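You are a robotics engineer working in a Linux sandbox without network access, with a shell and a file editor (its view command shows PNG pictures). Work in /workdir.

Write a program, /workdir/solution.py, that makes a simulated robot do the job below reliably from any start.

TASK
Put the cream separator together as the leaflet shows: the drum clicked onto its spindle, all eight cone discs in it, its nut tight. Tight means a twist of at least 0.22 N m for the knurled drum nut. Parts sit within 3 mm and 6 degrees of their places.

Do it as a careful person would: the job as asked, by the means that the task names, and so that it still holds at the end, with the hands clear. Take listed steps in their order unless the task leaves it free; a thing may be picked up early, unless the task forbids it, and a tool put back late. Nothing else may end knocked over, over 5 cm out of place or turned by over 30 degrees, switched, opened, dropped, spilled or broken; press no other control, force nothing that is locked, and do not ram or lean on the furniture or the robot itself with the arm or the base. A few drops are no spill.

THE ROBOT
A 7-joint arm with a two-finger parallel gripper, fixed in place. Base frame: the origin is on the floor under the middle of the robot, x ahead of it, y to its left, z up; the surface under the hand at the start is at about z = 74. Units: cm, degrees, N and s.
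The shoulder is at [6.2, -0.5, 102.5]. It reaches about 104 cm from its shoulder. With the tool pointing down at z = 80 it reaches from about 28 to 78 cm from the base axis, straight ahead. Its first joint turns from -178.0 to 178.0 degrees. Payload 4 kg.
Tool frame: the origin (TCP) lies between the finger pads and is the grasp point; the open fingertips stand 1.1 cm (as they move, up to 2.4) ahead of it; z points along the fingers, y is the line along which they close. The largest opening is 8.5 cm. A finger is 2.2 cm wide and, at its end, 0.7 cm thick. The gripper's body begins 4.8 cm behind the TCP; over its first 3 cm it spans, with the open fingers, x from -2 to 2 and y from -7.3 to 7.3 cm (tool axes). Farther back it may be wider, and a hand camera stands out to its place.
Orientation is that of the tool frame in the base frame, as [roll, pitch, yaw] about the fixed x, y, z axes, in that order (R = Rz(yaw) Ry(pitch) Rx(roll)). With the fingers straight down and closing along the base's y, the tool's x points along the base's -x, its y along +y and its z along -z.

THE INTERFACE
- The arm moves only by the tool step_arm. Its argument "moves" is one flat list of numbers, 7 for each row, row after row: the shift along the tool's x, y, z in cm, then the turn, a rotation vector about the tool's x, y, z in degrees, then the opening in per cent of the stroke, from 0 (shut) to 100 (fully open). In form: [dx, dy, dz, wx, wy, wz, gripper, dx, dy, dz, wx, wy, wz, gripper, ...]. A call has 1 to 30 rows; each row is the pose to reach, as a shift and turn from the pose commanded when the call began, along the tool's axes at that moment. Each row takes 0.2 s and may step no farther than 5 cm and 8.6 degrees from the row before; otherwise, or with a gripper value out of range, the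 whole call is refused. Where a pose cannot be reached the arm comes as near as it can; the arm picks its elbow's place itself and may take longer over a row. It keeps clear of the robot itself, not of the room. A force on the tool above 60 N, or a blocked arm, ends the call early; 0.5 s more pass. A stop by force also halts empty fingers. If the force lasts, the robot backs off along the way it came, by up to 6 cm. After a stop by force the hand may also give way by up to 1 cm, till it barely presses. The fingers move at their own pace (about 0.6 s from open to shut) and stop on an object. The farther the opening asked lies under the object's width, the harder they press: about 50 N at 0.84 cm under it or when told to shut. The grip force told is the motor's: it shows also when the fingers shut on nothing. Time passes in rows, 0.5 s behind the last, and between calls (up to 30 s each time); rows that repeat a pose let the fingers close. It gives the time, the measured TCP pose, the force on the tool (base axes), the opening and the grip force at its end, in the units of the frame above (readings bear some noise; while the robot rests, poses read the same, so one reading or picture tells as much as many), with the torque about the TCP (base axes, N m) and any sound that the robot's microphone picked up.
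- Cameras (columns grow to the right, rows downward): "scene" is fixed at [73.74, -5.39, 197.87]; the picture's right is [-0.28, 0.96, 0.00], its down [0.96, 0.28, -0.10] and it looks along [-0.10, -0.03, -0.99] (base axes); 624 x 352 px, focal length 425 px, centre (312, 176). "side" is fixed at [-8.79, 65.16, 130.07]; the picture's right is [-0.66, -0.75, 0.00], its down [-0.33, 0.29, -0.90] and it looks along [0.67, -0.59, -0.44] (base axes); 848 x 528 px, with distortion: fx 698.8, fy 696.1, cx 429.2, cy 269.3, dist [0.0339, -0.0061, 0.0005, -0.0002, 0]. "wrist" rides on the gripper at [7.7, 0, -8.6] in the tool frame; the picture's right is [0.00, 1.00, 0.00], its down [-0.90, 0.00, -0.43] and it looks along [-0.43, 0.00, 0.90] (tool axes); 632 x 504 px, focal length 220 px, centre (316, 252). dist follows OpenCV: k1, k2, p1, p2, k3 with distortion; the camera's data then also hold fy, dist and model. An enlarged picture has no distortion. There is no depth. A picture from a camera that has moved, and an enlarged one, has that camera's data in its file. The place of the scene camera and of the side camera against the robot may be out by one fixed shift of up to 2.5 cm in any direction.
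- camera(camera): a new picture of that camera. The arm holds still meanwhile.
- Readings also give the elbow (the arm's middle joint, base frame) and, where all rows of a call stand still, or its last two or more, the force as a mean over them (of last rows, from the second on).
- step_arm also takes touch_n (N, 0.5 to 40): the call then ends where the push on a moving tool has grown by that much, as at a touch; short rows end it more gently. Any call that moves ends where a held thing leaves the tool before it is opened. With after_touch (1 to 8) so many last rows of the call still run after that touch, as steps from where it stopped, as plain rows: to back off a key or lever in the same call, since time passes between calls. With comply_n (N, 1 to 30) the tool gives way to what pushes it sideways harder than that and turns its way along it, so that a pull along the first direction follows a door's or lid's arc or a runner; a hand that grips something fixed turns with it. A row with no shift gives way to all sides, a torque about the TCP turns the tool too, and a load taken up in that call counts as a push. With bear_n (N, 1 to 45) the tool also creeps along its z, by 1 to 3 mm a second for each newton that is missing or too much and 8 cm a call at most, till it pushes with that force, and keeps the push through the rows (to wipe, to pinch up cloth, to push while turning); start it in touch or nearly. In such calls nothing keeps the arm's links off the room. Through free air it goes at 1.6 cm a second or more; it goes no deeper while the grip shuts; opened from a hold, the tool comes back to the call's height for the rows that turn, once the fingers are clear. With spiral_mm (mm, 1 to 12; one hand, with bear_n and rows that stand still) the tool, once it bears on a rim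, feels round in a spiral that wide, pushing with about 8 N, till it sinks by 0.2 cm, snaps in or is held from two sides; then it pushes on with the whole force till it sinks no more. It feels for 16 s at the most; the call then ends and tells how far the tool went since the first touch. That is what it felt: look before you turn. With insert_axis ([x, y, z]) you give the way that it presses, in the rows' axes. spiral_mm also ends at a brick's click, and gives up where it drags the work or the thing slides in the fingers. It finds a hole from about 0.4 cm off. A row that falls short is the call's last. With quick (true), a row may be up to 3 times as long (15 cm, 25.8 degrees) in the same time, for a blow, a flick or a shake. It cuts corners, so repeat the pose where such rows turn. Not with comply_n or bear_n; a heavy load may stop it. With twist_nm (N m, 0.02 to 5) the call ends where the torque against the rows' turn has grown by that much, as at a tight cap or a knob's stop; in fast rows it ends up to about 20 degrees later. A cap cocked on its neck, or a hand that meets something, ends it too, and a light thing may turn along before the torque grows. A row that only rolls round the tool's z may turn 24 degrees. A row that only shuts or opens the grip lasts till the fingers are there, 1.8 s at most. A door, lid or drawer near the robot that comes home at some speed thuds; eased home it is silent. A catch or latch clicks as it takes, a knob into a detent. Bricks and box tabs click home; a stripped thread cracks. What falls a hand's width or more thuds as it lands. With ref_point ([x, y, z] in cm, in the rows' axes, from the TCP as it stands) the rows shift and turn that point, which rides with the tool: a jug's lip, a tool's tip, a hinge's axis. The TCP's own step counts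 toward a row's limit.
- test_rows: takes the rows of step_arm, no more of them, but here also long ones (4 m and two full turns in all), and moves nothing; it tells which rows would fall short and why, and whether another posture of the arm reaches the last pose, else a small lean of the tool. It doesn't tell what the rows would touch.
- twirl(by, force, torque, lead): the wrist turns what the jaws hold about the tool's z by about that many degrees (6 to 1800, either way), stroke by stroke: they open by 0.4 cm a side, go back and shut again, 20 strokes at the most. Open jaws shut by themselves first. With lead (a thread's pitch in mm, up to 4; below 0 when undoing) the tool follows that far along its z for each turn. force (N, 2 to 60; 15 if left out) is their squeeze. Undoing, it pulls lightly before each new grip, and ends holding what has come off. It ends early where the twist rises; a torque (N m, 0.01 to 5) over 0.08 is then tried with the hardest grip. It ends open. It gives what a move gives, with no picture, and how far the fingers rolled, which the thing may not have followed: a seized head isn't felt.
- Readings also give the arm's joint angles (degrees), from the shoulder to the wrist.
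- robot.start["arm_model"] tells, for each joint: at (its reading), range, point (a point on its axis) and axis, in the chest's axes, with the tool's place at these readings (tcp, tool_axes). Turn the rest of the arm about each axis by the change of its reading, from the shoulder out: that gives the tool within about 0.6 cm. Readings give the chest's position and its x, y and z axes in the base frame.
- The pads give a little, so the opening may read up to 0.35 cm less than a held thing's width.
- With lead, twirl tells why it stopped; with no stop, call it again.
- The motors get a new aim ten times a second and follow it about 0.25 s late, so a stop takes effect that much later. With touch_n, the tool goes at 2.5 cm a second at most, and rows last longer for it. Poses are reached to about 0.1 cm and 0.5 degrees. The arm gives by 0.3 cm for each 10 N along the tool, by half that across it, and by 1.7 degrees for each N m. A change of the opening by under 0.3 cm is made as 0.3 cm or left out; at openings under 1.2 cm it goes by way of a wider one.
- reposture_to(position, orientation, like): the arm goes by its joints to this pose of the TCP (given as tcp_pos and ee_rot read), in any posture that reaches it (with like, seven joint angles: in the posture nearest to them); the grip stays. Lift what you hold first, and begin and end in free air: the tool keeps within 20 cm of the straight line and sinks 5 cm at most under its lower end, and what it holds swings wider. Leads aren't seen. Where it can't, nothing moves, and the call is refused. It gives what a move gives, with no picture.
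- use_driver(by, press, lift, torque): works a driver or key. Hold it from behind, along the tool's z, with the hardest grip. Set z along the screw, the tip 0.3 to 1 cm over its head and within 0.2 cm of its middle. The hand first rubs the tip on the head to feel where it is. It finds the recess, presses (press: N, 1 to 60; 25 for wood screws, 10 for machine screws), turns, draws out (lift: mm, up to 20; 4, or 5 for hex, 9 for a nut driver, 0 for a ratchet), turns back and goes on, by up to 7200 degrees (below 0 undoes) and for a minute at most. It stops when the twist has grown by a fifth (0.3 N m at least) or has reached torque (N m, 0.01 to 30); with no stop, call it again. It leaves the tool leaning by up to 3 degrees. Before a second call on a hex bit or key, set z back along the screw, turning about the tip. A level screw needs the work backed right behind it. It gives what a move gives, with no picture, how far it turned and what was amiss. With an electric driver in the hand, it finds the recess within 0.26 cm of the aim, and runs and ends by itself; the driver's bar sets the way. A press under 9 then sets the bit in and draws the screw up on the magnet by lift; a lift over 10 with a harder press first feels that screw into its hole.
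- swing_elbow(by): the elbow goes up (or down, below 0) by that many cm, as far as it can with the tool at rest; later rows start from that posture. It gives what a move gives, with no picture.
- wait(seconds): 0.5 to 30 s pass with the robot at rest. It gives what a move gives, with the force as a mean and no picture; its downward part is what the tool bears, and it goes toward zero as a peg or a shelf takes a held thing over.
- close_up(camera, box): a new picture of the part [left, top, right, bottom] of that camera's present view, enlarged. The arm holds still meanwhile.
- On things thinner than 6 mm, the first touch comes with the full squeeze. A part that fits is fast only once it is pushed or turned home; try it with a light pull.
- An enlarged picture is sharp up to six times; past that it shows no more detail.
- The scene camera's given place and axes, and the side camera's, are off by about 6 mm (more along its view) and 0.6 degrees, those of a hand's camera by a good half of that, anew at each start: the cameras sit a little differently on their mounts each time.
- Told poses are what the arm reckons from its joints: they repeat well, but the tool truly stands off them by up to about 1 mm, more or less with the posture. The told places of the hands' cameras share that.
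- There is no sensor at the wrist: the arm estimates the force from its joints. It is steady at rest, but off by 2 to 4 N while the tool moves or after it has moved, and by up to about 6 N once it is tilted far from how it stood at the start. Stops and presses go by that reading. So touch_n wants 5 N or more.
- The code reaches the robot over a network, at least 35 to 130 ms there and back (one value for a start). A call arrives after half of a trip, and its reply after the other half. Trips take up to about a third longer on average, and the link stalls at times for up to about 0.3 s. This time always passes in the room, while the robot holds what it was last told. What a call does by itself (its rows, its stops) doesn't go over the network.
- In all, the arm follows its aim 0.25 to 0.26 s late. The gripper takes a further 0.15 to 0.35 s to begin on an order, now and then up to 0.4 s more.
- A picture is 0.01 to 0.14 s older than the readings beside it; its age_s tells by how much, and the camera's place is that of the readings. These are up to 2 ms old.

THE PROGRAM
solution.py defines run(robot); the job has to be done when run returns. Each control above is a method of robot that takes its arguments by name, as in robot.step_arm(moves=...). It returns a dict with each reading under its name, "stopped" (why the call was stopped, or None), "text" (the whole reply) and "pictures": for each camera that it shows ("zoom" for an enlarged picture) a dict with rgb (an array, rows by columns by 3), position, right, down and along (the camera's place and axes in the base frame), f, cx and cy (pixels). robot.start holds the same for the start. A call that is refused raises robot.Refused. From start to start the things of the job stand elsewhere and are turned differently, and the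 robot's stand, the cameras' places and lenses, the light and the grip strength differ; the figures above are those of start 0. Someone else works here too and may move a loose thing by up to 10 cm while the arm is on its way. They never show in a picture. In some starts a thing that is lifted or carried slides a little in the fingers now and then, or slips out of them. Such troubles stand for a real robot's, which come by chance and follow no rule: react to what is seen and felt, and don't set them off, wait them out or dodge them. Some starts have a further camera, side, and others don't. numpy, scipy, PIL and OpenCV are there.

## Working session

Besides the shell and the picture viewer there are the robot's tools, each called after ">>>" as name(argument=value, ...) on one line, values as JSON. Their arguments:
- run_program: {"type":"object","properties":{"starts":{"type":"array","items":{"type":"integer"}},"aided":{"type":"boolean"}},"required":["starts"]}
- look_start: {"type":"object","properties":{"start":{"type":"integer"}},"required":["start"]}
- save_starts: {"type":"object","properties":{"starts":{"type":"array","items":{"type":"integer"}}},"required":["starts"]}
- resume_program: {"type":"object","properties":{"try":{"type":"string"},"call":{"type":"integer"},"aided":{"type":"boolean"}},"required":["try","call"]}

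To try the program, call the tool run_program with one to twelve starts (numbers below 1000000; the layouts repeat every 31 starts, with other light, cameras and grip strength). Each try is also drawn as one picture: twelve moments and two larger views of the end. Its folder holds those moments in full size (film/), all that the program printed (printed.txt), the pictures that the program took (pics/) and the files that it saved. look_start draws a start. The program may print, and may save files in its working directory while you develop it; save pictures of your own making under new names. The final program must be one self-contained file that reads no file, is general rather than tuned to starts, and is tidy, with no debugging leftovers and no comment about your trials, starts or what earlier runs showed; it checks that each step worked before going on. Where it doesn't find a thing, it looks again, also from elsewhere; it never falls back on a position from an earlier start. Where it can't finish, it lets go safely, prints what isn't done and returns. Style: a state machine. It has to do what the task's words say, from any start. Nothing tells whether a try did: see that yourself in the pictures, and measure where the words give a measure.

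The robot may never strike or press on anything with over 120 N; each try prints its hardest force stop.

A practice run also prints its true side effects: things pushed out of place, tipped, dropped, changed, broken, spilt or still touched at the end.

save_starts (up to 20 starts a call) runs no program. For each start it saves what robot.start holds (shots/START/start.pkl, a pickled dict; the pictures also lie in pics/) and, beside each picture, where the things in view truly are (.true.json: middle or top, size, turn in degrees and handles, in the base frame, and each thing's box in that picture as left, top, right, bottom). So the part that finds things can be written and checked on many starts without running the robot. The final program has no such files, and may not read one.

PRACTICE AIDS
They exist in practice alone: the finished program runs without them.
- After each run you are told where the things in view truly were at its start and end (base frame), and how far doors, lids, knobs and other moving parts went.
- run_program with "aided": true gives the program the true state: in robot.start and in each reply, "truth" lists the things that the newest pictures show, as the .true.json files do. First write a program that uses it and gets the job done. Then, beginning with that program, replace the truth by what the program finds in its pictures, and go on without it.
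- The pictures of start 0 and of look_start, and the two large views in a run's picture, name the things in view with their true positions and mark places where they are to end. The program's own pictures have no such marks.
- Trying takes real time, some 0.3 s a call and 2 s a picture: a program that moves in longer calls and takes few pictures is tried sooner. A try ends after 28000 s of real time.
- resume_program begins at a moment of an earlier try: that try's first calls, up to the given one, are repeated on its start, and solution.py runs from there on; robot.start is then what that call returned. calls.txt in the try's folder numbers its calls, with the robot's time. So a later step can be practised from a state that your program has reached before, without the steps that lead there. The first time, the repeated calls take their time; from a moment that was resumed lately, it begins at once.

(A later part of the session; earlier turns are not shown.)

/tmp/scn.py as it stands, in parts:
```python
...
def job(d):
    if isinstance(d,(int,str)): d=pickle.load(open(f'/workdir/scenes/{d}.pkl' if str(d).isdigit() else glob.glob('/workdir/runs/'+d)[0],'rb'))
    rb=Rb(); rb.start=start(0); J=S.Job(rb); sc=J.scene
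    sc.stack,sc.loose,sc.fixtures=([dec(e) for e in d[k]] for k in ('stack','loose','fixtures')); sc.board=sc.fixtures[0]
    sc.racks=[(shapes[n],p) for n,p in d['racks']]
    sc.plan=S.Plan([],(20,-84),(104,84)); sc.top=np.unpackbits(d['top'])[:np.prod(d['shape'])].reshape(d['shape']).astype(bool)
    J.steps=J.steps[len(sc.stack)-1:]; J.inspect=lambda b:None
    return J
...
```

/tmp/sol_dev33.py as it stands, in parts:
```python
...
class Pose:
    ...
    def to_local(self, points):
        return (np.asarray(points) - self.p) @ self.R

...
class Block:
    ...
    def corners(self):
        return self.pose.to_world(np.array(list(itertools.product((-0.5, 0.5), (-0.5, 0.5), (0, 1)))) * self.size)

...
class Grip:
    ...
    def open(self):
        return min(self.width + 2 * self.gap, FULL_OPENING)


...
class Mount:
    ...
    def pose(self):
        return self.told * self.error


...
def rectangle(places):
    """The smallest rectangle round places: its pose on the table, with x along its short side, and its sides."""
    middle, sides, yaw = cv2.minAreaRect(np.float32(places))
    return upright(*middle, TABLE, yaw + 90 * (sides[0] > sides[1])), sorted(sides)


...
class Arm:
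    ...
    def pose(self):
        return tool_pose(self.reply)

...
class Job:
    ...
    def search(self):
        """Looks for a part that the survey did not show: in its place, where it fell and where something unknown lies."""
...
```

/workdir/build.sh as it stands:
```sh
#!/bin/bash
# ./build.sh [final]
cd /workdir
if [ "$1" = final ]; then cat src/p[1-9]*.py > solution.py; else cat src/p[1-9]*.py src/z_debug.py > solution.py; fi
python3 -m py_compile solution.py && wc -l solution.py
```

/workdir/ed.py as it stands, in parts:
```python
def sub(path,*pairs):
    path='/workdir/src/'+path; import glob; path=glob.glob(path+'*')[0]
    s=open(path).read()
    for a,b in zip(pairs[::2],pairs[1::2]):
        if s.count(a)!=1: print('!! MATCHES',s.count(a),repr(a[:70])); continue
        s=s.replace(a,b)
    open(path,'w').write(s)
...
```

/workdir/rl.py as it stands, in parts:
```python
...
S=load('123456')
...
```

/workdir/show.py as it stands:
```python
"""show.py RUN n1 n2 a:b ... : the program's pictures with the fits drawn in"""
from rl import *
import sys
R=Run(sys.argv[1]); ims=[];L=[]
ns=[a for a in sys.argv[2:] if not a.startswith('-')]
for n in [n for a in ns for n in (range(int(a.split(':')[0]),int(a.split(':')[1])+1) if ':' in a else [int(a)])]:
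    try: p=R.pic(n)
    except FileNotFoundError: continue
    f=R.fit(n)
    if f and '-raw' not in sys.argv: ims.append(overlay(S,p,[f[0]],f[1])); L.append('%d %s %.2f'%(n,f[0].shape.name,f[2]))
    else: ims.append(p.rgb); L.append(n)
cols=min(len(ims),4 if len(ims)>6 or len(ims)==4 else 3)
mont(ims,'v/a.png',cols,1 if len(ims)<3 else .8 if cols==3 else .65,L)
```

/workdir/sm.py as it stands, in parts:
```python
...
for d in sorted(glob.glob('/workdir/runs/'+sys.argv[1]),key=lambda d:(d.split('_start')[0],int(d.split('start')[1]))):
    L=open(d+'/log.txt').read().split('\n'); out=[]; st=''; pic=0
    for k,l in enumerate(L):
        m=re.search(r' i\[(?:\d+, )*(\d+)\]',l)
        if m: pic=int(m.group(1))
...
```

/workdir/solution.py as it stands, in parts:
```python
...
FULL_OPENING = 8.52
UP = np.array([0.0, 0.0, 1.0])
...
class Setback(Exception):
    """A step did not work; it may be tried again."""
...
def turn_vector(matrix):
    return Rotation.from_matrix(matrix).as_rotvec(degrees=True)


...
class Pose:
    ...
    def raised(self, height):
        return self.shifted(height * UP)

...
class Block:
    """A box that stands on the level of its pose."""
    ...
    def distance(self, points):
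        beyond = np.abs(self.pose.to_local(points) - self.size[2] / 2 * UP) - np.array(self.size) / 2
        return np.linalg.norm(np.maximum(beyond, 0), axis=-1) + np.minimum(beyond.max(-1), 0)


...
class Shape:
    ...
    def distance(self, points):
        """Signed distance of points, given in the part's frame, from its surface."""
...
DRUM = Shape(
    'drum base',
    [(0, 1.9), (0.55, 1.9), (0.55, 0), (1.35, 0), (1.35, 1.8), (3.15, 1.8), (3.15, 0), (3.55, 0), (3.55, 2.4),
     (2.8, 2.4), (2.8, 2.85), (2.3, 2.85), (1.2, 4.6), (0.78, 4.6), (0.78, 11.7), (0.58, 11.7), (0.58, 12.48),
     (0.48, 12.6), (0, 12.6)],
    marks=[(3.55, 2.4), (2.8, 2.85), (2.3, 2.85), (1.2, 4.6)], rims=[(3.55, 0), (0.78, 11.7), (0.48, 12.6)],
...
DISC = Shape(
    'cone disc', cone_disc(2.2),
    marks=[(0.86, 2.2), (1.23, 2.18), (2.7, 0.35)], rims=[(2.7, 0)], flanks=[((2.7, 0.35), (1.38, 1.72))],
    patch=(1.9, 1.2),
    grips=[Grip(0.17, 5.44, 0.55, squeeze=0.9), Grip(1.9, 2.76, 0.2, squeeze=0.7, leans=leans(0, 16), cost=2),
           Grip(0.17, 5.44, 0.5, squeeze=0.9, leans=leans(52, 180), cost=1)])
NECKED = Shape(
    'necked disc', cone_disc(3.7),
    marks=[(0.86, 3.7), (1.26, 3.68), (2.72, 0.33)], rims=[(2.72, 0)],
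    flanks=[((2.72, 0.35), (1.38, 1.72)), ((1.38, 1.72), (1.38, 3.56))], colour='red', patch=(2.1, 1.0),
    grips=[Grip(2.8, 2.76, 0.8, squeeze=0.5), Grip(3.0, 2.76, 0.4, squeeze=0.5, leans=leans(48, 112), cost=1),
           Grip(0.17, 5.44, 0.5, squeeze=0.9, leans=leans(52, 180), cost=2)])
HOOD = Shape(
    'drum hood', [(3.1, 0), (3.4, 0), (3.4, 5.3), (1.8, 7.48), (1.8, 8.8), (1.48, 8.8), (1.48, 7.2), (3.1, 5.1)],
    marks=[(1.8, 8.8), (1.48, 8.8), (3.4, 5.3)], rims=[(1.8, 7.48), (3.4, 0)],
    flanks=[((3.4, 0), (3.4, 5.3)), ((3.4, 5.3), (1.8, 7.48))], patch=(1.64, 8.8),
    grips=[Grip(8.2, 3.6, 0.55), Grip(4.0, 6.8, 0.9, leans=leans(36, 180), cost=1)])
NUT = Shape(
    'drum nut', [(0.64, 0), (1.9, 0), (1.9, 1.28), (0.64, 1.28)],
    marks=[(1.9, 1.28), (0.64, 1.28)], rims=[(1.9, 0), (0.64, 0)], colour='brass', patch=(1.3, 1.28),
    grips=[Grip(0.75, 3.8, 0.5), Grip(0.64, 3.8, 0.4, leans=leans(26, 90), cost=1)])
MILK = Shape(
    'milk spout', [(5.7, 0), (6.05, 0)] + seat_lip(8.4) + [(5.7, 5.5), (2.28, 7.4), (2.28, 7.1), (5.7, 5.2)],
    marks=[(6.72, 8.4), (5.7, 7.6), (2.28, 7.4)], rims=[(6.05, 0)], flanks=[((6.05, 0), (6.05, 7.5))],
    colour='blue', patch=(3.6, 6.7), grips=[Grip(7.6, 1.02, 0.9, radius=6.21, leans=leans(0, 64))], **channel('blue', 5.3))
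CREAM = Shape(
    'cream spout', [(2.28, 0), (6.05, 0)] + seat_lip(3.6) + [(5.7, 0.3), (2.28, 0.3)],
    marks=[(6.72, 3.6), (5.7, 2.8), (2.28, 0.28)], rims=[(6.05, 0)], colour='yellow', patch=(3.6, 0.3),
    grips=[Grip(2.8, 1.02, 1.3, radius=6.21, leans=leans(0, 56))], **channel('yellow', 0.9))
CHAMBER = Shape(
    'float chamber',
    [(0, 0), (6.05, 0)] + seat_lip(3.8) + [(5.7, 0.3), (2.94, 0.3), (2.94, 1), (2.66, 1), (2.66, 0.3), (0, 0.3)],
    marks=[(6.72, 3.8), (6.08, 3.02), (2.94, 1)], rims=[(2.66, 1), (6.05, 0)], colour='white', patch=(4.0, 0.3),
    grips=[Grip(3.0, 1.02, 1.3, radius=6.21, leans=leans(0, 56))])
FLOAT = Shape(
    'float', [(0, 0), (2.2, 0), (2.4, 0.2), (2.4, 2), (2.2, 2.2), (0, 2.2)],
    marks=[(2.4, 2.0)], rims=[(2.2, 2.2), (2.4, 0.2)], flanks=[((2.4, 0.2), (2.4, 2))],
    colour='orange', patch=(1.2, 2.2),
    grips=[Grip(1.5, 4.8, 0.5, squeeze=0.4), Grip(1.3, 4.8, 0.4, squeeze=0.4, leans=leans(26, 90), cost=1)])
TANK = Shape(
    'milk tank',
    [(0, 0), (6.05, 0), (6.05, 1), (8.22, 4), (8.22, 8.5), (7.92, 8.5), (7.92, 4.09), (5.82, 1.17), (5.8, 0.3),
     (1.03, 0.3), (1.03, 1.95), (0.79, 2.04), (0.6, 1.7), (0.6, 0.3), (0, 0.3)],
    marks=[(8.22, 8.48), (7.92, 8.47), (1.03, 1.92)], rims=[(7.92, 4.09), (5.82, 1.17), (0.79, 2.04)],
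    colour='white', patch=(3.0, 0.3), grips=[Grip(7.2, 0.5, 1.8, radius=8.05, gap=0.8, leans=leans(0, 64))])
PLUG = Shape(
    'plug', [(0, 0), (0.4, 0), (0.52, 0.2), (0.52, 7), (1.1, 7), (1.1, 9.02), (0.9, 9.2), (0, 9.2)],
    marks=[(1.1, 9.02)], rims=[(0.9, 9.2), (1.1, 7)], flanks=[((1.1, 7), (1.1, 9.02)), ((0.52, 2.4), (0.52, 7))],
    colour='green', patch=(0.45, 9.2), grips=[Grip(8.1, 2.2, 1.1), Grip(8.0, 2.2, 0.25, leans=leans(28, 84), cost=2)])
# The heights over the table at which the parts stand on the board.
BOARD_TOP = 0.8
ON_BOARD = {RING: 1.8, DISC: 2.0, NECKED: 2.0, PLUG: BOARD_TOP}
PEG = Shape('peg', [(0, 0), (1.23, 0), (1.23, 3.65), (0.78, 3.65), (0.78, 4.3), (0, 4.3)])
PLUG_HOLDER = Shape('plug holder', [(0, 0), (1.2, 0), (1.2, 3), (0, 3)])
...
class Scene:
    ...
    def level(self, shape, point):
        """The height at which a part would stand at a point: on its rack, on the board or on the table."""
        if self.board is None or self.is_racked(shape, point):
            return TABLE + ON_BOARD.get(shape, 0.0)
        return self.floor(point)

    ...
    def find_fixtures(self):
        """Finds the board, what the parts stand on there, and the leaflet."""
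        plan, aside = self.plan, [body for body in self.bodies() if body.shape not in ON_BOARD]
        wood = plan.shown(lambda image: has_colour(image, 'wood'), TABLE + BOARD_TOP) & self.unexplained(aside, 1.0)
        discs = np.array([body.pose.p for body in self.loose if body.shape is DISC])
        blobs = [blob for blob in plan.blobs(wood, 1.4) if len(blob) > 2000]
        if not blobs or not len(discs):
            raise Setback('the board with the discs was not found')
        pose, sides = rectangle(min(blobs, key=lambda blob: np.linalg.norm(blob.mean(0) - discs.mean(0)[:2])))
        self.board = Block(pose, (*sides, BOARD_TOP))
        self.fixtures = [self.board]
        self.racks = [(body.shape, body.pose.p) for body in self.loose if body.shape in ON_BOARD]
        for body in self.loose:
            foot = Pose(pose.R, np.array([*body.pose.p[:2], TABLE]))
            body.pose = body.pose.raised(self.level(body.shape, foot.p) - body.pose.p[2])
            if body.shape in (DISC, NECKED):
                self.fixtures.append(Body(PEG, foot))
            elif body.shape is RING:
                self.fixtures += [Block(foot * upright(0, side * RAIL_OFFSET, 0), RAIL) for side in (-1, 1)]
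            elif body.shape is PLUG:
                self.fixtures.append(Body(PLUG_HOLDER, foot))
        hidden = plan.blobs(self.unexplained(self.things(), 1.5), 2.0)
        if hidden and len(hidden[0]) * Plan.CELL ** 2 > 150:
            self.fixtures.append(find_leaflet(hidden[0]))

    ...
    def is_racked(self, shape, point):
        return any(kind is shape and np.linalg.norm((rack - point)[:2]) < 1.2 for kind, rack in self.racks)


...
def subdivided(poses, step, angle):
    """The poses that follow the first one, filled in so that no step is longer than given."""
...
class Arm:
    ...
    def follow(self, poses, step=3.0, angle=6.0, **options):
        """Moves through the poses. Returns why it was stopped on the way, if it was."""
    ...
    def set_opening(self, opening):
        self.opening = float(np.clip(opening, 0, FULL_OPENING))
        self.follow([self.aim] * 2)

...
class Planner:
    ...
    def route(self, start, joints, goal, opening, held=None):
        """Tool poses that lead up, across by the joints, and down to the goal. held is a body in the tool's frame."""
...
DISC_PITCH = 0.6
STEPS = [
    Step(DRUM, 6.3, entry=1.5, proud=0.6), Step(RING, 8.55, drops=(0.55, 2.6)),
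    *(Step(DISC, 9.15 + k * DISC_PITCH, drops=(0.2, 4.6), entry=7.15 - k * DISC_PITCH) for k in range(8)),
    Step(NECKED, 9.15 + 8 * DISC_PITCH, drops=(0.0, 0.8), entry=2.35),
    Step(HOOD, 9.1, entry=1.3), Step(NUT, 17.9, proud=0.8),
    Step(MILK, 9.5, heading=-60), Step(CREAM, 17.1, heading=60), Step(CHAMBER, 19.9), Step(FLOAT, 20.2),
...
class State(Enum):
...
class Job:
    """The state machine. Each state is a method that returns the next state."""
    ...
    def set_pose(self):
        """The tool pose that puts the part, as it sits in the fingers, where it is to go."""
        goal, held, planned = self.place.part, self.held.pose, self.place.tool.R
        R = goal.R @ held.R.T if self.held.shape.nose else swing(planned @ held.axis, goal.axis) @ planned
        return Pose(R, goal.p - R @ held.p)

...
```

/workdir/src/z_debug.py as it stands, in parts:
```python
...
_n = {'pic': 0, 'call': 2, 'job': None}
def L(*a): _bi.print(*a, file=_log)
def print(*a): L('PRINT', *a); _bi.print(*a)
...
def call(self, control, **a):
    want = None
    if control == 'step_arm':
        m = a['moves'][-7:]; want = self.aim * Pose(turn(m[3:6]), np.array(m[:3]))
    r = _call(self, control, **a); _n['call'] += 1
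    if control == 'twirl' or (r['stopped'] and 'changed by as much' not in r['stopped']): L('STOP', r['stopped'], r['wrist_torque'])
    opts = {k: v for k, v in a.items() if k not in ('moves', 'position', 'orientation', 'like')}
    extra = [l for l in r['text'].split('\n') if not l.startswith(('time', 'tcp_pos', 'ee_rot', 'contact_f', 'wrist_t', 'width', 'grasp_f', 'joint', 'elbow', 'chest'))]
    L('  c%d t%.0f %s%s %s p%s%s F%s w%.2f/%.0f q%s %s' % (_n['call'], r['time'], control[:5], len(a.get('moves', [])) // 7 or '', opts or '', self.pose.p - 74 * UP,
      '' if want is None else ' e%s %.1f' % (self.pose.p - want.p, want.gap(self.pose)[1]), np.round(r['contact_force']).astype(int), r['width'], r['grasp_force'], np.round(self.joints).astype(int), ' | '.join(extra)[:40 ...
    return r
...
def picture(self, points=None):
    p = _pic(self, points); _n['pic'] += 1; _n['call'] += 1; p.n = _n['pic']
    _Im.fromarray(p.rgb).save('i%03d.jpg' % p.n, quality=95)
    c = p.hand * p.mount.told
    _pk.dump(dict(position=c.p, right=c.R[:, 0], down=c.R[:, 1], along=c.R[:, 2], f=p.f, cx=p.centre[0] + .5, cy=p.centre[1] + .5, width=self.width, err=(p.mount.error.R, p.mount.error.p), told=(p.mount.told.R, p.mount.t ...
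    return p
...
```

View /workdir/v/a.png

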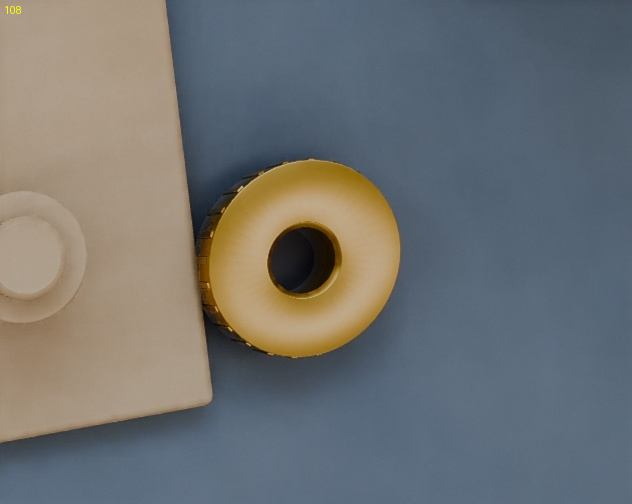

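```bash
cd /workdir && cat > t15.py <<'E'
from scn import *
import json
np.set_printoptions(precision=2,suppress=True,linewidth=200)
for i in range(21):
    J=job(i); sc=J.scene
    P=np.array([p[:2] for s,p in sc.racks]); pose,sides=S.rectangle(P)
    c=pose.to_local(sc.board.corners()[::2])[:,:2]
    print(i,len(P),np.round(sides,2),np.round(sc.board.size[:2],1),np.sort(np.abs(c[:,0]))-sides[0]/2,np.sort(np.abs(c[:,1]))-sides[1]/2)
E
python3 t15.py; cat rl.py
```

```text
0 11 [17.26 25.5 ] [24.9 33.7] [3.57 3.6  4.07 4.09] [3.59 3.61 4.58 4.6 ]
1 11 [17.28 25.47] [24.8 34. ] [3.4  3.47 4.05 4.13] [3.63 3.69 4.79 4.85]
2 11 [17.31 25.54] [24.9 33.3] [3.5  3.56 4.06 4.11] [3.58 3.62 4.12 4.16]
3 11 [17.26 25.54] [25.2 33.2] [3.64 3.67 4.24 4.27] [3.66 3.69 4.02 4.04]
4 11 [17.25 25.55] [25.2 33.6] [3.45 3.78 4.17 4.5 ] [3.54 3.79 4.26 4.51]
5 11 [17.3  25.53] [25.4 33.9] [3.7  3.82 4.26 4.38] [3.72 3.81 4.6  4.69]
6 11 [17.32 25.58] [24.9 33. ] [3.45 3.46 4.11 4.12] [3.5  3.51 3.91 3.92]
7 11 [17.31 25.6 ] [25.4 33.8] [3.68 3.86 4.21 4.39] [3.65 3.78 4.41 4.55]
8 11 [17.32 25.6 ] [25.2 34.2] [3.54 3.76 4.11 4.34] [3.62 3.78 4.81 4.98]
9 11 [17.33 25.63] [25.3 33.1] [3.65 3.71 4.21 4.28] [3.57 3.62 3.83 3.88]
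10 11 [17.29 25.55] [25.2 33.1] [3.68 3.76 4.18 4.27] [3.64 3.7  3.86 3.93]
11 11 [17.33 25.56] [25.1 33.1] [3.65 3.68 4.14 4.17] [3.66 3.69 3.88 3.91]
12 11 [17.3  25.53] [25.  33.5] [3.49 3.52 4.19 4.22] [3.59 3.62 4.37 4.39]
13 11 [17.42 25.62] [25.9 34. ] [4.09 4.11 4.35 4.37] [3.84 3.86 4.55 4.57]
14 11 [17.3  25.52] [25.4 33.4] [3.87 3.89 4.21 4.23] [3.69 3.7  4.21 4.22]
15 11 [17.32 25.56] [25.4 33.6] [3.7  3.84 4.29 4.42] [3.77 3.87 4.14 4.24]
16 11 [17.22 25.55] [25.3 33.2] [3.57 3.8  4.27 4.5 ] [3.55 3.73 3.93 4.11]
17 11 [17.25 25.44] [25.6 34. ] [4.   4.03 4.29 4.32] [3.63 3.65 4.87 4.9 ]
18 11 [17.27 25.58] [25.3 33.4] [3.58 3.86 4.16 4.44] [3.6  3.82 3.97 4.19]
19 11 [17.27 25.43] [25.4 33.6] [3.67 3.75 4.34 4.42] [3.77 3.82 4.34 4.4 ]
20 11 [17.32 25.51] [25.3 33.5] [3.81 3.84 4.14 4.16] [3.76 3.78 4.19 4.2 ]
from dev import *
S=load('123456')
np.set_printoptions(precision=2,suppress=True,linewidth=200)
shapes={v.name:v for v in vars(S).values() if isinstance(v,S.Shape)}
class Run:
    def __init__(s,name):
        s.d=glob.glob('/workdir/runs/'+name)[0]; s.i=int(s.d.split('start')[1].split('_')[0])
        s.fits=pickle.load(open(s.d+'/fits.pkl','rb'))
        last=sorted(glob.glob(s.d+'/i*.pkl'))[-1]; p=pickle.load(open(last,'rb'))
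        s.m=S.Mount(start(s.i),start(s.i)['pictures']['wrist']); s.m.error=S.Pose(*p['err'])
        if 'told' in p: s.m.told=S.Pose(*p['told'])
        if 'gains' in p: s.m.gains=p['gains']
    def pic(s,n):
        p=pickle.load(open(f'{s.d}/i{n:03d}.pkl','rb')); p['rgb']=np.array(Image.open(f'{s.d}/i{n:03d}.jpg'))
        return S.Picture(p,s.m,p['width'])
    def fit(s,n):
        f=[f for f in s.fits if n in f[1]]
        if not f: return None
        f=f[-1]; return S.Body(shapes[f[0]],S.Pose(f[2],f[3])),[S.Body(shapes[o[0]],S.Pose(o[1],o[2])) for o in f[5] if o[0] in shapes],f[4]
```

```bash
cd /workdir && cat ed.py && python3 - <<'E'
from ed import *
sub('p3', """        self.board = Block(pose, (*sides, BOARD_TOP))
        self.fixtures = [self.board]
        self.racks = [(body.shape, body.pose.p) for body in self.loose if body.shape in ON_BOARD]
""", """        wooden = Block(pose, (*sides, BOARD_TOP))
        self.racks = [(body.shape, body.pose.p) for body in self.loose
                      if body.shape in ON_BOARD and wooden.distance(body.pose.p[None])[0] < 1.5]
        grid, spans = rectangle([rack[:2] for _, rack in self.racks])
        if np.abs(np.add(spans, 2 * BOARD_MARGIN) - sides).max() < 2.0:
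            pose, sides = grid, np.add(spans, 2 * BOARD_MARGIN)
        self.board = Block(pose, (*sides, BOARD_TOP))
        self.fixtures = [self.board]
""", """            body.pose = body.pose.raised(self.level(body.shape, foot.p) - body.pose.p[2])
            if body.shape in (DISC, NECKED):
""", """            body.pose = body.pose.raised(self.level(body.shape, foot.p) - body.pose.p[2])
            if not self.is_racked(body.shape, foot.p):
                continue
            if body.shape in (DISC, NECKED):
""")
sub('p1', "BOARD_TOP = 0.8\n", "BOARD_TOP = 0.8\nBOARD_MARGIN = 3.85     # round the middles of the outer racks\n")
E
cat >> src/z_debug.py <<'E'

# ---- practice only: lets parts fall on purpose, to test the recovery
import os as _os
SAB = None
#SABHOOK
if SAB:
    _rng = np.random.default_rng(int(_tm.time() * 1000) % 2 ** 31)
    _dropped = {}
    _init = Job.__init__
    def init(self, robot):
        _init(self, robot)
        if SAB['group'] == 'A':
            nd = SAB.get('discs', 2)
            mine = STEPS[:2 + nd] + [replace(STEPS[10], height=9.15 + nd * DISC_PITCH, drops=(0.2, 4.6), entry=7.15 - nd * DISC_PITCH)] + STEPS[11:13]
            rest = STEPS[2 + nd:10] + STEPS[13:]
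        elif SAB['group'] == 'B': mine, rest = [replace(s) for s in STEPS[13:]], STEPS[:13]
        else: mine, rest = list(STEPS), []
        self.steps, self.rest_steps = mine, rest
    Job.__init__ = init
    Job.missing = lambda self, shape: sum(s.shape is shape for s in self.steps + self.rest_steps) - sum(b.shape is shape for b in self.scene.loose)
    _carry = Job.carry
    def carry(self):
        step = self.steps[0]
        if not self.final or id(step) in _dropped or (SAB.get('parts') and step.shape.name not in SAB['parts']): return _carry(self)
        _dropped[id(step)] = 1
        arm = self.arm; L('CARRY %s (c%d)' % (step.shape.name, _n['call']))
        way = subdivided([arm.aim, *self.planner.route(arm.pose, arm.joints, self.set_pose().raised(self.place.rise), max(arm.opening, arm.width), self.held)], 3.0, 6.0)
        k = int(_rng.uniform(*SAB.get('span', (0, 0.9))) * len(way)); way = way[:k + 3]
        shut, wide = arm.opening, min(FULL_OPENING, self.pick.hold.grip.width + 0.9)
        if len(way) > 30: arm.follow(way[:len(way) - 30]); k -= len(way) - 30; way = way[-30:]
        rows = [[*arm.aim.to_local(p.p), *turn_vector(arm.aim.R.T @ p.R), 100 * (shut if i < k - 1 else wide) / FULL_OPENING] for i, p in enumerate(way)]
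        arm.call('step_arm', moves=[float(v) for r in rows for v in r]); arm.opening = wide; arm.set_opening(wide)
        L('DROP %s at %s' % (step.shape.name, (way[min(k + 1, len(way) - 1)] * self.held.pose).p - 74 * UP))
        arm.set_opening(shut)
        raise Setback('dropped on purpose')
    Job.carry = carry
    _fin = Job.finish
    def finish(self):
        if self.steps and self.steps[0].shape is not DRUM and self.scene.board:
            step = self.steps.pop(0); L('FAILED', step.shape.name); _bi.print('FAILED', step.shape.name)
            self.arm.picture()
            self.setbacks, self.moves, self.lost_at, self.held = 0, 0, None, None
            self.rest_steps.append(step)
            fall = {MILK: 7.6, CREAM: 2.8, CHAMBER: 3.0, DISC: DISC_PITCH}.get(step.shape, 0)
            self.steps = [replace(s, height=s.height - fall * (step.shape is not DISC or s.shape in (DISC, NECKED))) for s in self.steps
                          if (step.shape, s.shape) not in ((CHAMBER, FLOAT), (TANK, PLUG), (HOOD, NUT))]
            return State.SURVEY if self.steps else None
        return _fin(self)
    Job.finish = finish
E
cat > sab.sh <<'E'
#!/bin/bash
# ./sab.sh "dict(group='A')"
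cd /workdir; ./build.sh >/dev/null; sed -i "s/^#SABHOOK/SAB = $1/" solution.py; python3 -m py_compile solution.py && grep -n "^SAB =" solution.py
E
chmod +x sab.sh; ./sab.sh "dict(group='A')"
```

```text
def sub(path,*pairs):
    path='/workdir/src/'+path; import glob; path=glob.glob(path+'*')[0]
    s=open(path).read()
    for a,b in zip(pairs[::2],pairs[1::2]):
        if s.count(a)!=1: print('!! MATCHES',s.count(a),repr(a[:70])); continue
        s=s.replace(a,b)
    open(path,'w').write(s)
def between(path,a,b,new):
    path='/workdir/src/'+path; import glob; path=glob.glob(path+'*')[0]
    s=open(path).read(); i=s.index(a); j=s.index(b,i+1) if b else len(s); open(path,'w').write(s[:i]+new+s[j:])
1998:SAB = None
1999:SAB = dict(group='A')
```

>>> run_program(starts=[0,1,3,4])

```text
start 0: the program ran to its end; ended at 1280 s after 508 calls; force stops 0; side effects: none; picture: runs/021_start0/film.png
truly, at the start (base frame, cm): rubber ring middle [62.4, 26.8, 76.0], turned -89.0 degrees; cone disc middle [45.2, 37.0, 77.1], turned -89.0 degrees; cone disc middle [45.4, 28.5, 77.1], turned -89.0 degrees; cone disc middle [45.6, 20.0, 77.1], turned -89.0 degrees; cone disc middle [45.8, 11.5, 77.1], turned -89.0 degrees; cone disc middle [53.7, 37.2, 77.1], turned -89.0 degrees; cone disc middle [53.9, 28.7, 77.1], turned -89.0 degrees; cone disc middle [54.1, 20.2, 77.1], turned -89.0 degrees; cone disc middle [54.3, 11.7, 77.1], turned -89.0 degrees; necked disc middle [62.2, 37.3, 77.8], turned -89.0 degrees; drum hood middle [46.8, -24.4, 78.4], turned 42.0 degrees; milk spout middle [77.0, -10.3, 78.2], turned 109.0 degrees; cream spout middle [72.8, -35.1, 75.8], turned -2.0 degrees; float chamber middle [51.1, -38.9, 75.9], turned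 -99.0 degrees; float middle [73.4, 21.2, 75.1], turned -116.0 degrees; milk tank middle [45.8, -57.0, 78.2], turned -92.0 degrees
truly, at the end (base frame, cm): rubber ring middle [58.5, -2.9, 82.8], turned -170.0 degrees; cone disc middle [45.2, 37.0, 77.1], turned -89.0 degrees; cone disc middle [45.4, 28.5, 77.1], turned -89.0 degrees; cone disc middle [45.6, 20.0, 77.1], turned -89.0 degrees; cone disc middle [58.4, -2.8, 84.8], turned 76.0 degrees; cone disc middle [53.7, 37.2, 77.1], turned -89.0 degrees; cone disc middle [53.9, 28.7, 77.1], turned -89.0 degrees; cone disc middle [54.1, 20.2, 77.1], turned -89.0 degrees; cone disc middle [58.4, -2.8, 84.2], turned 46.0 degrees; necked disc middle [58.4, -2.8, 86.1], turned -164.0 degrees; drum hood middle [58.5, -2.9, 87.4], turned 79.0 degrees; milk spout middle [77.0, -10.3, 78.2], turned 109.0 degrees; cream spout middle [72.8, -35.1, 75.8], turned -2.0 degrees; float chamber middle [51.1, -38.9, 75.9], turned -99.0 degrees; float middle [73.4, 21.2, 75.1], turned -116.0 degrees; milk tank middle [45.8, -57.0, 78.2], turned -92.0 degrees
carry: dropped on purpose
carry: dropped on purpose
carry: dropped on purpose
carry: dropped on purpose
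carry: dropped on purpose
carry: dropped on purpose
carry: dropped on purpose

start 1: the program ran to its end; ended at 517 s after 156 calls; force stops 0; side effects: none; picture: runs/021_start1/film.png
truly, at the start (base frame, cm): rubber ring middle [60.1, 25.7, 76.0], turned -89.0 degrees; cone disc middle [42.9, 35.9, 77.1], turned -89.0 degrees; cone disc middle [43.1, 27.4, 77.1], turned -89.0 degrees; cone disc middle [43.3, 18.9, 77.1], turned -89.0 degrees; cone disc middle [43.4, 10.4, 77.1], turned -89.0 degrees; cone disc middle [51.4, 36.0, 77.1], turned -89.0 degrees; cone disc middle [51.6, 27.5, 77.1], turned -89.0 degrees; cone disc middle [51.8, 19.0, 77.1], turned -89.0 degrees; cone disc middle [51.9, 10.5, 77.1], turned -89.0 degrees; necked disc middle [59.9, 36.2, 77.8], turned -89.0 degrees; drum hood middle [45.9, -25.7, 78.4], turned 6.0 degrees; milk spout middle [70.9, -14.5, 78.2], turned -173.0 degrees; cream spout middle [77.7, -35.7, 75.8], turned 81.0 degrees; float chamber middle [46.3, -38.7, 75.9], turned -95.0 degrees; float middle [76.3, 25.9, 75.1], turned -111.0 degrees; milk tank middle [51.4, -56.5, 78.2], turned -81.0 degrees
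truly, at the end (base frame, cm): rubber ring middle [60.1, 25.7, 76.0], turned -89.0 degrees; cone disc middle [42.9, 35.9, 77.1], turned -89.0 degrees; cone disc middle [43.1, 27.4, 77.1], turned -89.0 degrees; cone disc middle [43.3, 18.9, 77.1], turned -89.0 degrees; cone disc middle [43.4, 10.4, 77.1], turned -89.0 degrees; cone disc middle [51.4, 36.0, 77.1], turned -89.0 degrees; cone disc middle [51.6, 27.5, 77.1], turned -89.0 degrees; cone disc middle [51.8, 19.0, 77.1], turned -89.0 degrees; cone disc middle [51.9, 10.5, 77.1], turned -89.0 degrees; necked disc middle [59.9, 36.2, 77.8], turned -89.0 degrees; drum hood middle [45.9, -25.7, 78.4], turned 6.0 degrees; milk spout middle [70.9, -14.5, 78.2], turned -173.0 degrees; cream spout middle [77.7, -35.7, 75.8], turned 81.0 degrees; float chamber middle [46.3, -38.7, 75.9], turned -95.0 degrees; float middle [76.3, 25.9, 75.1], turned -111.0 degrees; milk tank middle [51.4, -56.5, 78.2], turned -81.0 degrees
carry: dropped on purpose
search: the drum base was not found
search: the drum base was not found
search: the drum base was not found
search: the drum base was not found
not done: drum base, rubber ring, cone disc, necked disc, drum hood, drum nut

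start 3: the program ran to its end; ended at 567 s after 162 calls; force stops 0; side effects: none; picture: runs/021_start3/film.png
truly, at the start (base frame, cm): rubber ring middle [54.3, 44.5, 76.0], turned -87.0 degrees; cone disc middle [36.8, 54.2, 77.1], turned -87.0 degrees; cone disc middle [37.2, 45.7, 77.1], turned -87.0 degrees; cone disc middle [37.7, 37.2, 77.1], turned -87.0 degrees; cone disc middle [38.1, 28.8, 77.1], turned -87.0 degrees; cone disc middle [45.3, 54.7, 77.1], turned -87.0 degrees; cone disc middle [45.7, 46.2, 77.1], turned -87.0 degrees; cone disc middle [46.2, 37.7, 77.1], turned -87.0 degrees; cone disc middle [46.6, 29.2, 77.1], turned -87.0 degrees; necked disc middle [53.8, 55.1, 77.8], turned -87.0 degrees; drum hood middle [44.0, -6.8, 78.4], turned 168.0 degrees; milk spout middle [68.7, -1.0, 78.2], turned 70.0 degrees; cream spout middle [67.6, -21.2, 75.8], turned 70.0 degrees; float chamber middle [43.8, -20.7, 75.9], turned -76.0 degrees; float middle [70.1, 38.1, 75.1], turned 167.0 degrees; milk tank middle [53.1, -43.2, 78.2], turned -80.0 degrees
truly, at the end (base frame, cm): rubber ring middle [54.3, 44.5, 76.0], turned -87.0 degrees; cone disc middle [36.8, 54.2, 77.1], turned -87.0 degrees; cone disc middle [37.2, 45.7, 77.1], turned -87.0 degrees; cone disc middle [37.7, 37.2, 77.1], turned -87.0 degrees; cone disc middle [38.1, 28.8, 77.1], turned -87.0 degrees; cone disc middle [45.3, 54.7, 77.1], turned -87.0 degrees; cone disc middle [45.7, 46.2, 77.1], turned -87.0 degrees; cone disc middle [46.2, 37.7, 77.1], turned -87.0 degrees; cone disc middle [46.6, 29.2, 77.1], turned -87.0 degrees; necked disc middle [53.8, 55.1, 77.8], turned -87.0 degrees; drum hood middle [44.0, -6.8, 78.4], turned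 168.0 degrees; milk spout middle [68.7, -1.0, 78.2], turned 70.0 degrees; cream spout middle [67.6, -21.2, 75.8], turned 70.0 degrees; float chamber middle [43.8, -20.7, 75.9], turned -76.0 degrees; float middle [70.1, 38.1, 75.1], turned 167.0 degrees; milk tank middle [53.1, -43.2, 78.2], turned -80.0 degrees
carry: dropped on purpose
recover: the arm was stopped: stopped in row 8: the held thing left the tool; the commanded pose is now the measured one
search: the drum base was not found
search: the drum base was not found
search: the drum base was not found
not done: drum base, rubber ring, cone disc, necked disc, drum hood, drum nut

start 4: the program ran to its end; ended at 1954 s after 737 calls; force stops 0; side effects: none; picture: runs/021_start4/film.png
truly, at the start (base frame, cm): rubber ring middle [49.2, 34.9, 76.0], turned -90.0 degrees; cone disc middle [32.1, 45.5, 77.1], turned -90.0 degrees; cone disc middle [32.2, 37.0, 77.1], turned -90.0 degrees; cone disc middle [32.2, 28.5, 77.1], turned -90.0 degrees; cone disc middle [32.2, 20.0, 77.1], turned -90.0 degrees; cone disc middle [40.6, 45.5, 77.1], turned -90.0 degrees; cone disc middle [40.7, 37.0, 77.1], turned -90.0 degrees; cone disc middle [40.7, 28.5, 77.1], turned -90.0 degrees; cone disc middle [40.7, 20.0, 77.1], turned -90.0 degrees; necked disc middle [49.1, 45.5, 77.8], turned -90.0 degrees; drum hood middle [35.0, -19.2, 78.4], turned -24.0 degrees; milk spout middle [65.1, -5.9, 78.2], turned -129.0 degrees; cream spout middle [60.6, -29.7, 75.8], turned -104.0 degrees; float chamber middle [40.4, -32.0, 75.9], turned -90.0 degrees; float middle [61.6, 28.1, 75.1], turned 83.0 degrees; milk tank middle [42.5, -50.7, 78.2], turned -88.0 degrees
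truly, at the end (base frame, cm): rubber ring middle [48.5, 2.2, 82.8], turned -89.0 degrees; cone disc middle [32.1, 45.5, 77.1], turned -90.0 degrees; cone disc middle [32.2, 37.0, 77.1], turned -90.0 degrees; cone disc middle [32.2, 28.5, 77.1], turned -90.0 degrees; cone disc middle [32.2, 20.0, 77.1], turned -90.0 degrees; cone disc middle [40.6, 45.5, 77.1], turned -90.0 degrees; cone disc middle [40.7, 37.0, 77.1], turned -90.0 degrees; cone disc middle [40.7, 28.5, 77.1], turned -90.0 degrees; cone disc middle [61.8, 12.8, 75.1], turned -114.0 degrees; necked disc middle [48.4, 2.2, 84.9], turned -134.0 degrees; drum hood middle [48.6, 2.2, 87.4], turned 155.0 degrees; milk spout middle [65.2, -5.7, 78.2], turned -129.0 degrees; cream spout middle [64.4, -31.5, 75.8], turned -92.0 degrees; float chamber middle [39.9, -32.8, 75.9], turned -93.0 degrees; float middle [61.6, 28.1, 75.1], turned 83.0 degrees; milk tank middle [42.5, -50.7, 78.2], turned -88.0 degrees
carry: dropped on purpose
set: the drum base catches on its way down
carry: dropped on purpose
carry: dropped on purpose
approach: the cone disc is not where it should be
approach: the cone disc is not where it should be
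approach: the cone disc is not where it should be
approach: the cone disc is not where it should be
FAILED cone disc
approach: the cone disc is not where it should be
choose: the cone disc is not where it should be
choose: the cone disc is not where it should be
approach: the cone disc is not where it should be
carry: dropped on purpose
FAILED cone disc
carry: dropped on purpose
carry: dropped on purpose
carry: dropped on purpose
approach: the drum nut is not where it should be
approach: the drum nut is not where it should be
approach: the drum nut is not where it should be
approach: the drum nut is not where it should be
FAILED drum nut
```

```bash
cd /workdir && cat > sm2.py <<'E'
"""sm2.py RUNGLOB : account of drops"""
import sys,glob,re
for d in sorted(glob.glob('/workdir/runs/'+sys.argv[1]),key=lambda d:(d.split('_start')[0],int(d.split('start')[1]))):
    L=open(d+'/log.txt').read().split('\n'); out=[]; pic=0; st=''; last=''
    for k,l in enumerate(L):
        m=re.search(r' i\[(?:\d+, )*(\d+)\]',l)
        if m: pic=int(m.group(1))
        if re.match(r'[A-Z]{3,} .*\(c\d+\)',l): st=l.split()[-1]
        if l.startswith('DROP'): out.append('\n  '+re.sub(r'\s+',' ',re.sub(r'\.\d*','',l[5:]))+st+' i%d'%pic); last='drop'
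        if l.startswith('PRINT') and 'purpose' not in l: out.append('!%s %s i%d'%(re.sub(r'the (drum |cone |rubber |milk |cream )?\w+ ','',l[6:60]),st,pic))
        if l.startswith('FAILED'): out.append('FAILED')
        if l.startswith('SEARCH'): out.append('S')
        m=re.search(r'plan final=(\w+) (.*?) side (\d+) lean (\S+) r\S+ h(\S+) tilt (\S+)',l)
        if m and last=='drop': out.append('%s(l%s h%s %s)'%('F' if m.group(1)=='True' else 'p',m.group(4),m.group(5),m.group(6)))
        if l.startswith('JUDGE') and L[k+1].startswith(('CHOOSE','FINISH')):
            if last=='drop': out.append('OK')
            last=''
    print(d.split('/')[-1],' '.join(out))
E
python3 sm2.py '021*'; cat > ends.py <<'E'
"""ends.py RUNGLOB : the last wrist and scene views"""
from rl import *
import sys
ims=[];L=[]
for d in sorted(glob.glob('/workdir/runs/'+sys.argv[1])):
    if len(sys.argv)>2 and d.split('start')[1] not in sys.argv[2:]: continue
    im=np.array(Image.open(d+'/film.png').convert('RGB')); ims.append(im[600:1000]); L.append(d.split('/')[-1])
Image.fromarray(np.concatenate(ims)).save('v/a.png')
E
python3 ends.py '021*' 1 3
```

```text
021_start0 
  drum base at [ 58 -11 12](c61) i21 p(l74 h7.2 106>0) F(l0 h8.5 0>0) OK 
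  rubber ring at [62 23 19](c143) i44 F(l40 h0.2 0>0) OK 
  cone disc at [56 8 21](c198) i61 S F(l24 h0.2 37>0) OK 
  cone disc at [50 7 21](c264) i82 p(l132 h0.2 180>60) F(l16 h1.9 0>0) OK 
  necked disc at [64 12 19](c347) i107 F(l0 h2.8 0>0) OK 
  drum hood at [57 -6 21](c408) i125 F(l0 h8.2 4>0) OK 
  drum nut at [53 -3 21](c462) i142 F(l0 h0.8 0>0) OK
021_start1 
  drum base at [ 89 -25 21](c66) i21 S !search: was not found (c82) i30 S !search: was not found (c105) i40 S !search: was not found (c124) i48 S !search: was not found (c145) i57 !not done: drum base, rubber ring, cone disc, necked di (c155) i57
021_start3 
  drum base at [53 12 12](c62) i21 !recover: was stopped: stopped in row 8: the he (c65) i21 S !search: was not found (c81) i35 S !search: was not found (c109) i47 S !search: was not found (c139) i62 !not done: drum base, rubber ring, cone disc, necked di (c161) i62
021_start4 
  drum base at [ 51 -11 12](c62) i21 p(l106 h6.2 106>106) !set: catches on its way down (c96) i40 p(l74 h6.2 106>0) F(l0 h8.5 0>0) OK 
  rubber ring at [49 32 19](c223) i64 F(l40 h0.2 1>0) OK 
  cone disc at [42 16 21](c279) i81 p(l108 h0.2 139>50) !approach: is not where it should be (c299) i90 p(l108 h0.2 141>50) !approach: is not where it should be (c322) i100 p(l108 h0.2 140>50) !approach: is not where it should be (c341) i108 p(l108 h0.2 140>50) !approach: is not where it should be (c362) i117 FAILED p(l108 h0.2 140>50) !approach: is not where it should be (c382) i126 !choose: is not where it should be (c399) i133 !choose: is not where it should be (c419) i141 p(l108 h0.2 139>50) !approach: is not where it should be (c438) i149 p(l108 h0.2 140>50) F(l0 h1.9 0>0) 
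  cone disc at [60 10 21](c499) i168 FAILED F(l16 h2.8 0>0) 
  necked disc at [49 45 16](c527) i177 F(l16 h2.8 0>0) OK 
  drum hood at [ 38 -16 21](c590) i195 F(l-32 h8.2 90>0) OK 
  drum nut at [46 2 21](c646) i212 p(l66 h0.6 76>35) !approach: is not where it should be (c666) i221 p(l66 h0.6 76>35) !approach: is not where it should be (c689) i231 p(l58 h0.6 76>35) !approach: is not where it should be (c708) i239 p(l66 h0.6 76>35) !approach: is not where it should be (c730) i248 FAILED
```

View /workdir/v/a.png

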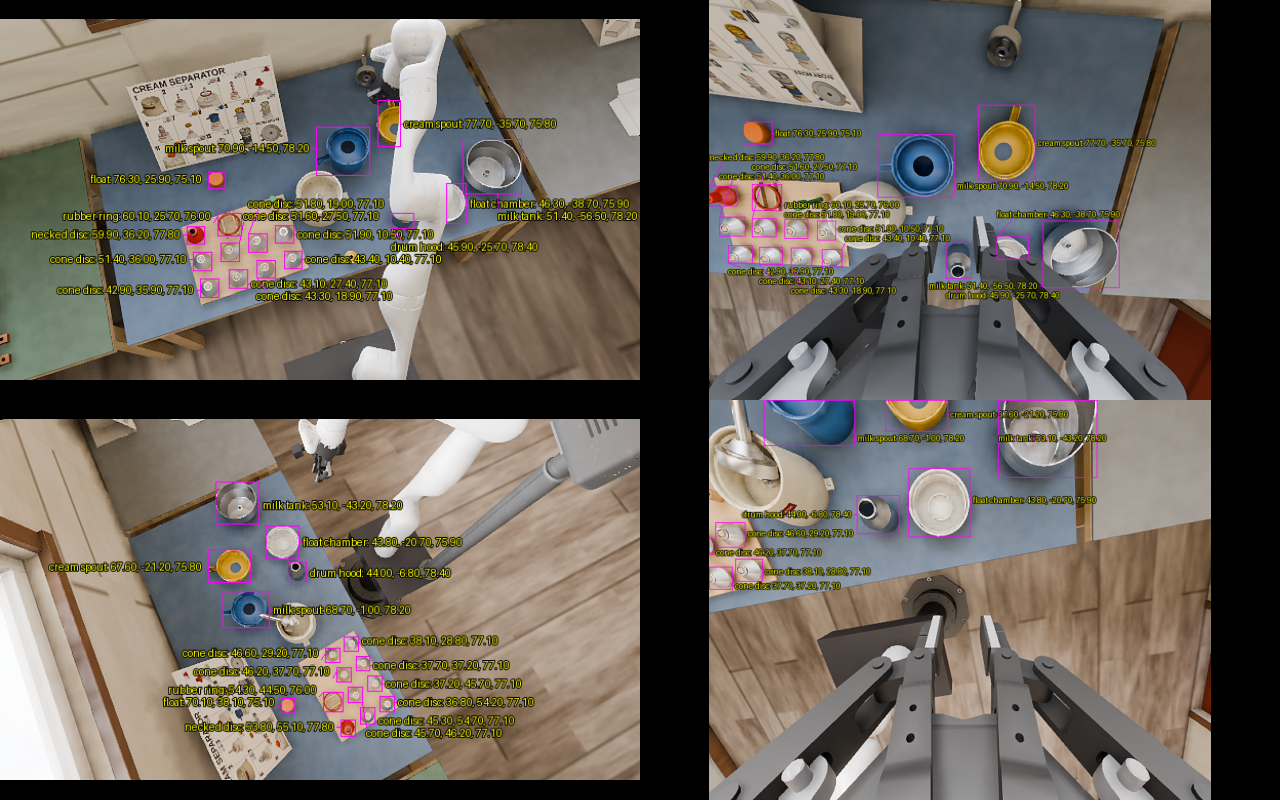

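```bash
cd /workdir && awk '/DROP cone disc/{c++} c==1' runs/021_start4/log.txt | grep -v "^  c[0-9]\|fit .* i\[[0-9]*, [0-9]*, [0-9]*" | cut -c1-200 | head -24; awk '/DROP drum nut/{c++} c==1' runs/021_start4/log.txt | grep -v "^  c[0-9]\|fit .* i\[[0-9]*, [0-9]*, [0-9]*" | cut -c1-200 | head -20; python3 show.py 021_start4 87:90 218:221
```

```text
DROP cone disc at [42.99 16.92 21.54]
PRINT carry: dropped on purpose
RECOVER cone disc (c282)
SURVEY cone disc (c284)
  headed milk spout 141.0 score 0.60
  headed cream spout 166.5 score 0.71
  mount [ 0.03 -0.46  0.03] [ 0.4   0.26 -0.09] housing [48.42  2.26 74.09] label 180 [('milk tank', [43.0, -51.0], 0), ('milk spout', [67.0, -7.0], 0), ('cream spout', [62.0, -30.0], 0), ('float cham
CHOOSE cone disc (c295)
  fit cone disc i[87, 88] sup 0.49 q0.23 n289 p[39.   22.22  0.88] rel[-9.41 19.96  0.79] moved[ 0.2  -1.04 -0.02] tilt 0.5
  colour 0.11
  colour 0.00
  colour 0.12
  fit near 2s cone disc i[87, 88] sup 0.84 q0.44 n222 p[38.61 22.93  3.57] rel[-9.81 20.66  3.48] moved[-0.2  -0.34  1.57] tilt 138.3
  fit cone disc i[87, 88] sup 0.91 q0.48 n222 p[38.62 22.9   3.49] rel[-9.8  20.64  3.39] moved[ 0.01 -0.03 -0.09] tilt 139.4
PLAN cone disc (c299)
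  plan final=False cone disc side 180 lean 108 r0 h0.2 tilt 139>50 | [62.27 13.07 76.08] side 105 drop 0.0 rise 4.0 cost 3.4 13.8 cpu 2.7
APPROACH cone disc (c299)
  near plug i89 0.97
  near cone disc i89 0.68
  near cone disc i89 0.69
  near cone disc i89 0.65
  near cone disc i89 0.69
  near cone disc i89 0.60
  near cone disc i89 0.23
DROP drum nut at [46.59  2.09 21.07]
PRINT carry: dropped on purpose
RECOVER drum nut (c649)
SURVEY drum nut (c651)
  headed milk spout 141.0 score 0.60
  headed cream spout 177.8 score 0.67
  mount [ 0.03 -0.46  0.03] [ 0.4   0.26 -0.09] housing [48.42  2.26 74.09] label 180 [('milk tank', [43.0, -51.0], 0), ('milk spout', [67.0, -7.0], 0), ('cream spout', [66.0, -31.0], 0), ('float cham
CHOOSE drum nut (c662)
  fit drum nut i[218, 219] sup 0.36 q0.12 n192 p[49.32 44.81  0.82] rel[ 0.9  42.55  0.72] moved[ 0.21 -0.99  0.02] tilt 0.3
  colour 0.50
  fit near 3s drum nut i[218, 219] sup 0.46 q0.35 n181 p[51.13 47.56  2.3 ] rel[ 2.72 45.3   2.2 ] moved[2.03 1.76 0.86] tilt 76.1
  fit drum nut i[218, 219] sup 0.46 q0.35 n181 p[51.14 47.57  2.27] rel[ 2.72 45.3   2.18] moved[ 0.01  0.01 -0.02] tilt 76.2
  colour 0.50
PLAN drum nut (c666)
  plan final=False drum nut side 165 lean 66 r0 h0.6 tilt 76>35 | [ 52.3  -18.17  75.09] side 150 drop 0.0 rise 4.0 cost 2.9 6.7 cpu 2.0
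APPROACH drum nut (c666)
  near drum nut i220 0.24
  near cone disc i220 0.72
  near cone disc i220 0.69
  fit drum nut i[221] sup 0.30 q0.15 n91 p[51.27 48.51  2.24] rel[ 2.85 46.25  2.14] moved[ 0.13  0.94 -0.04] tilt 76.2
```

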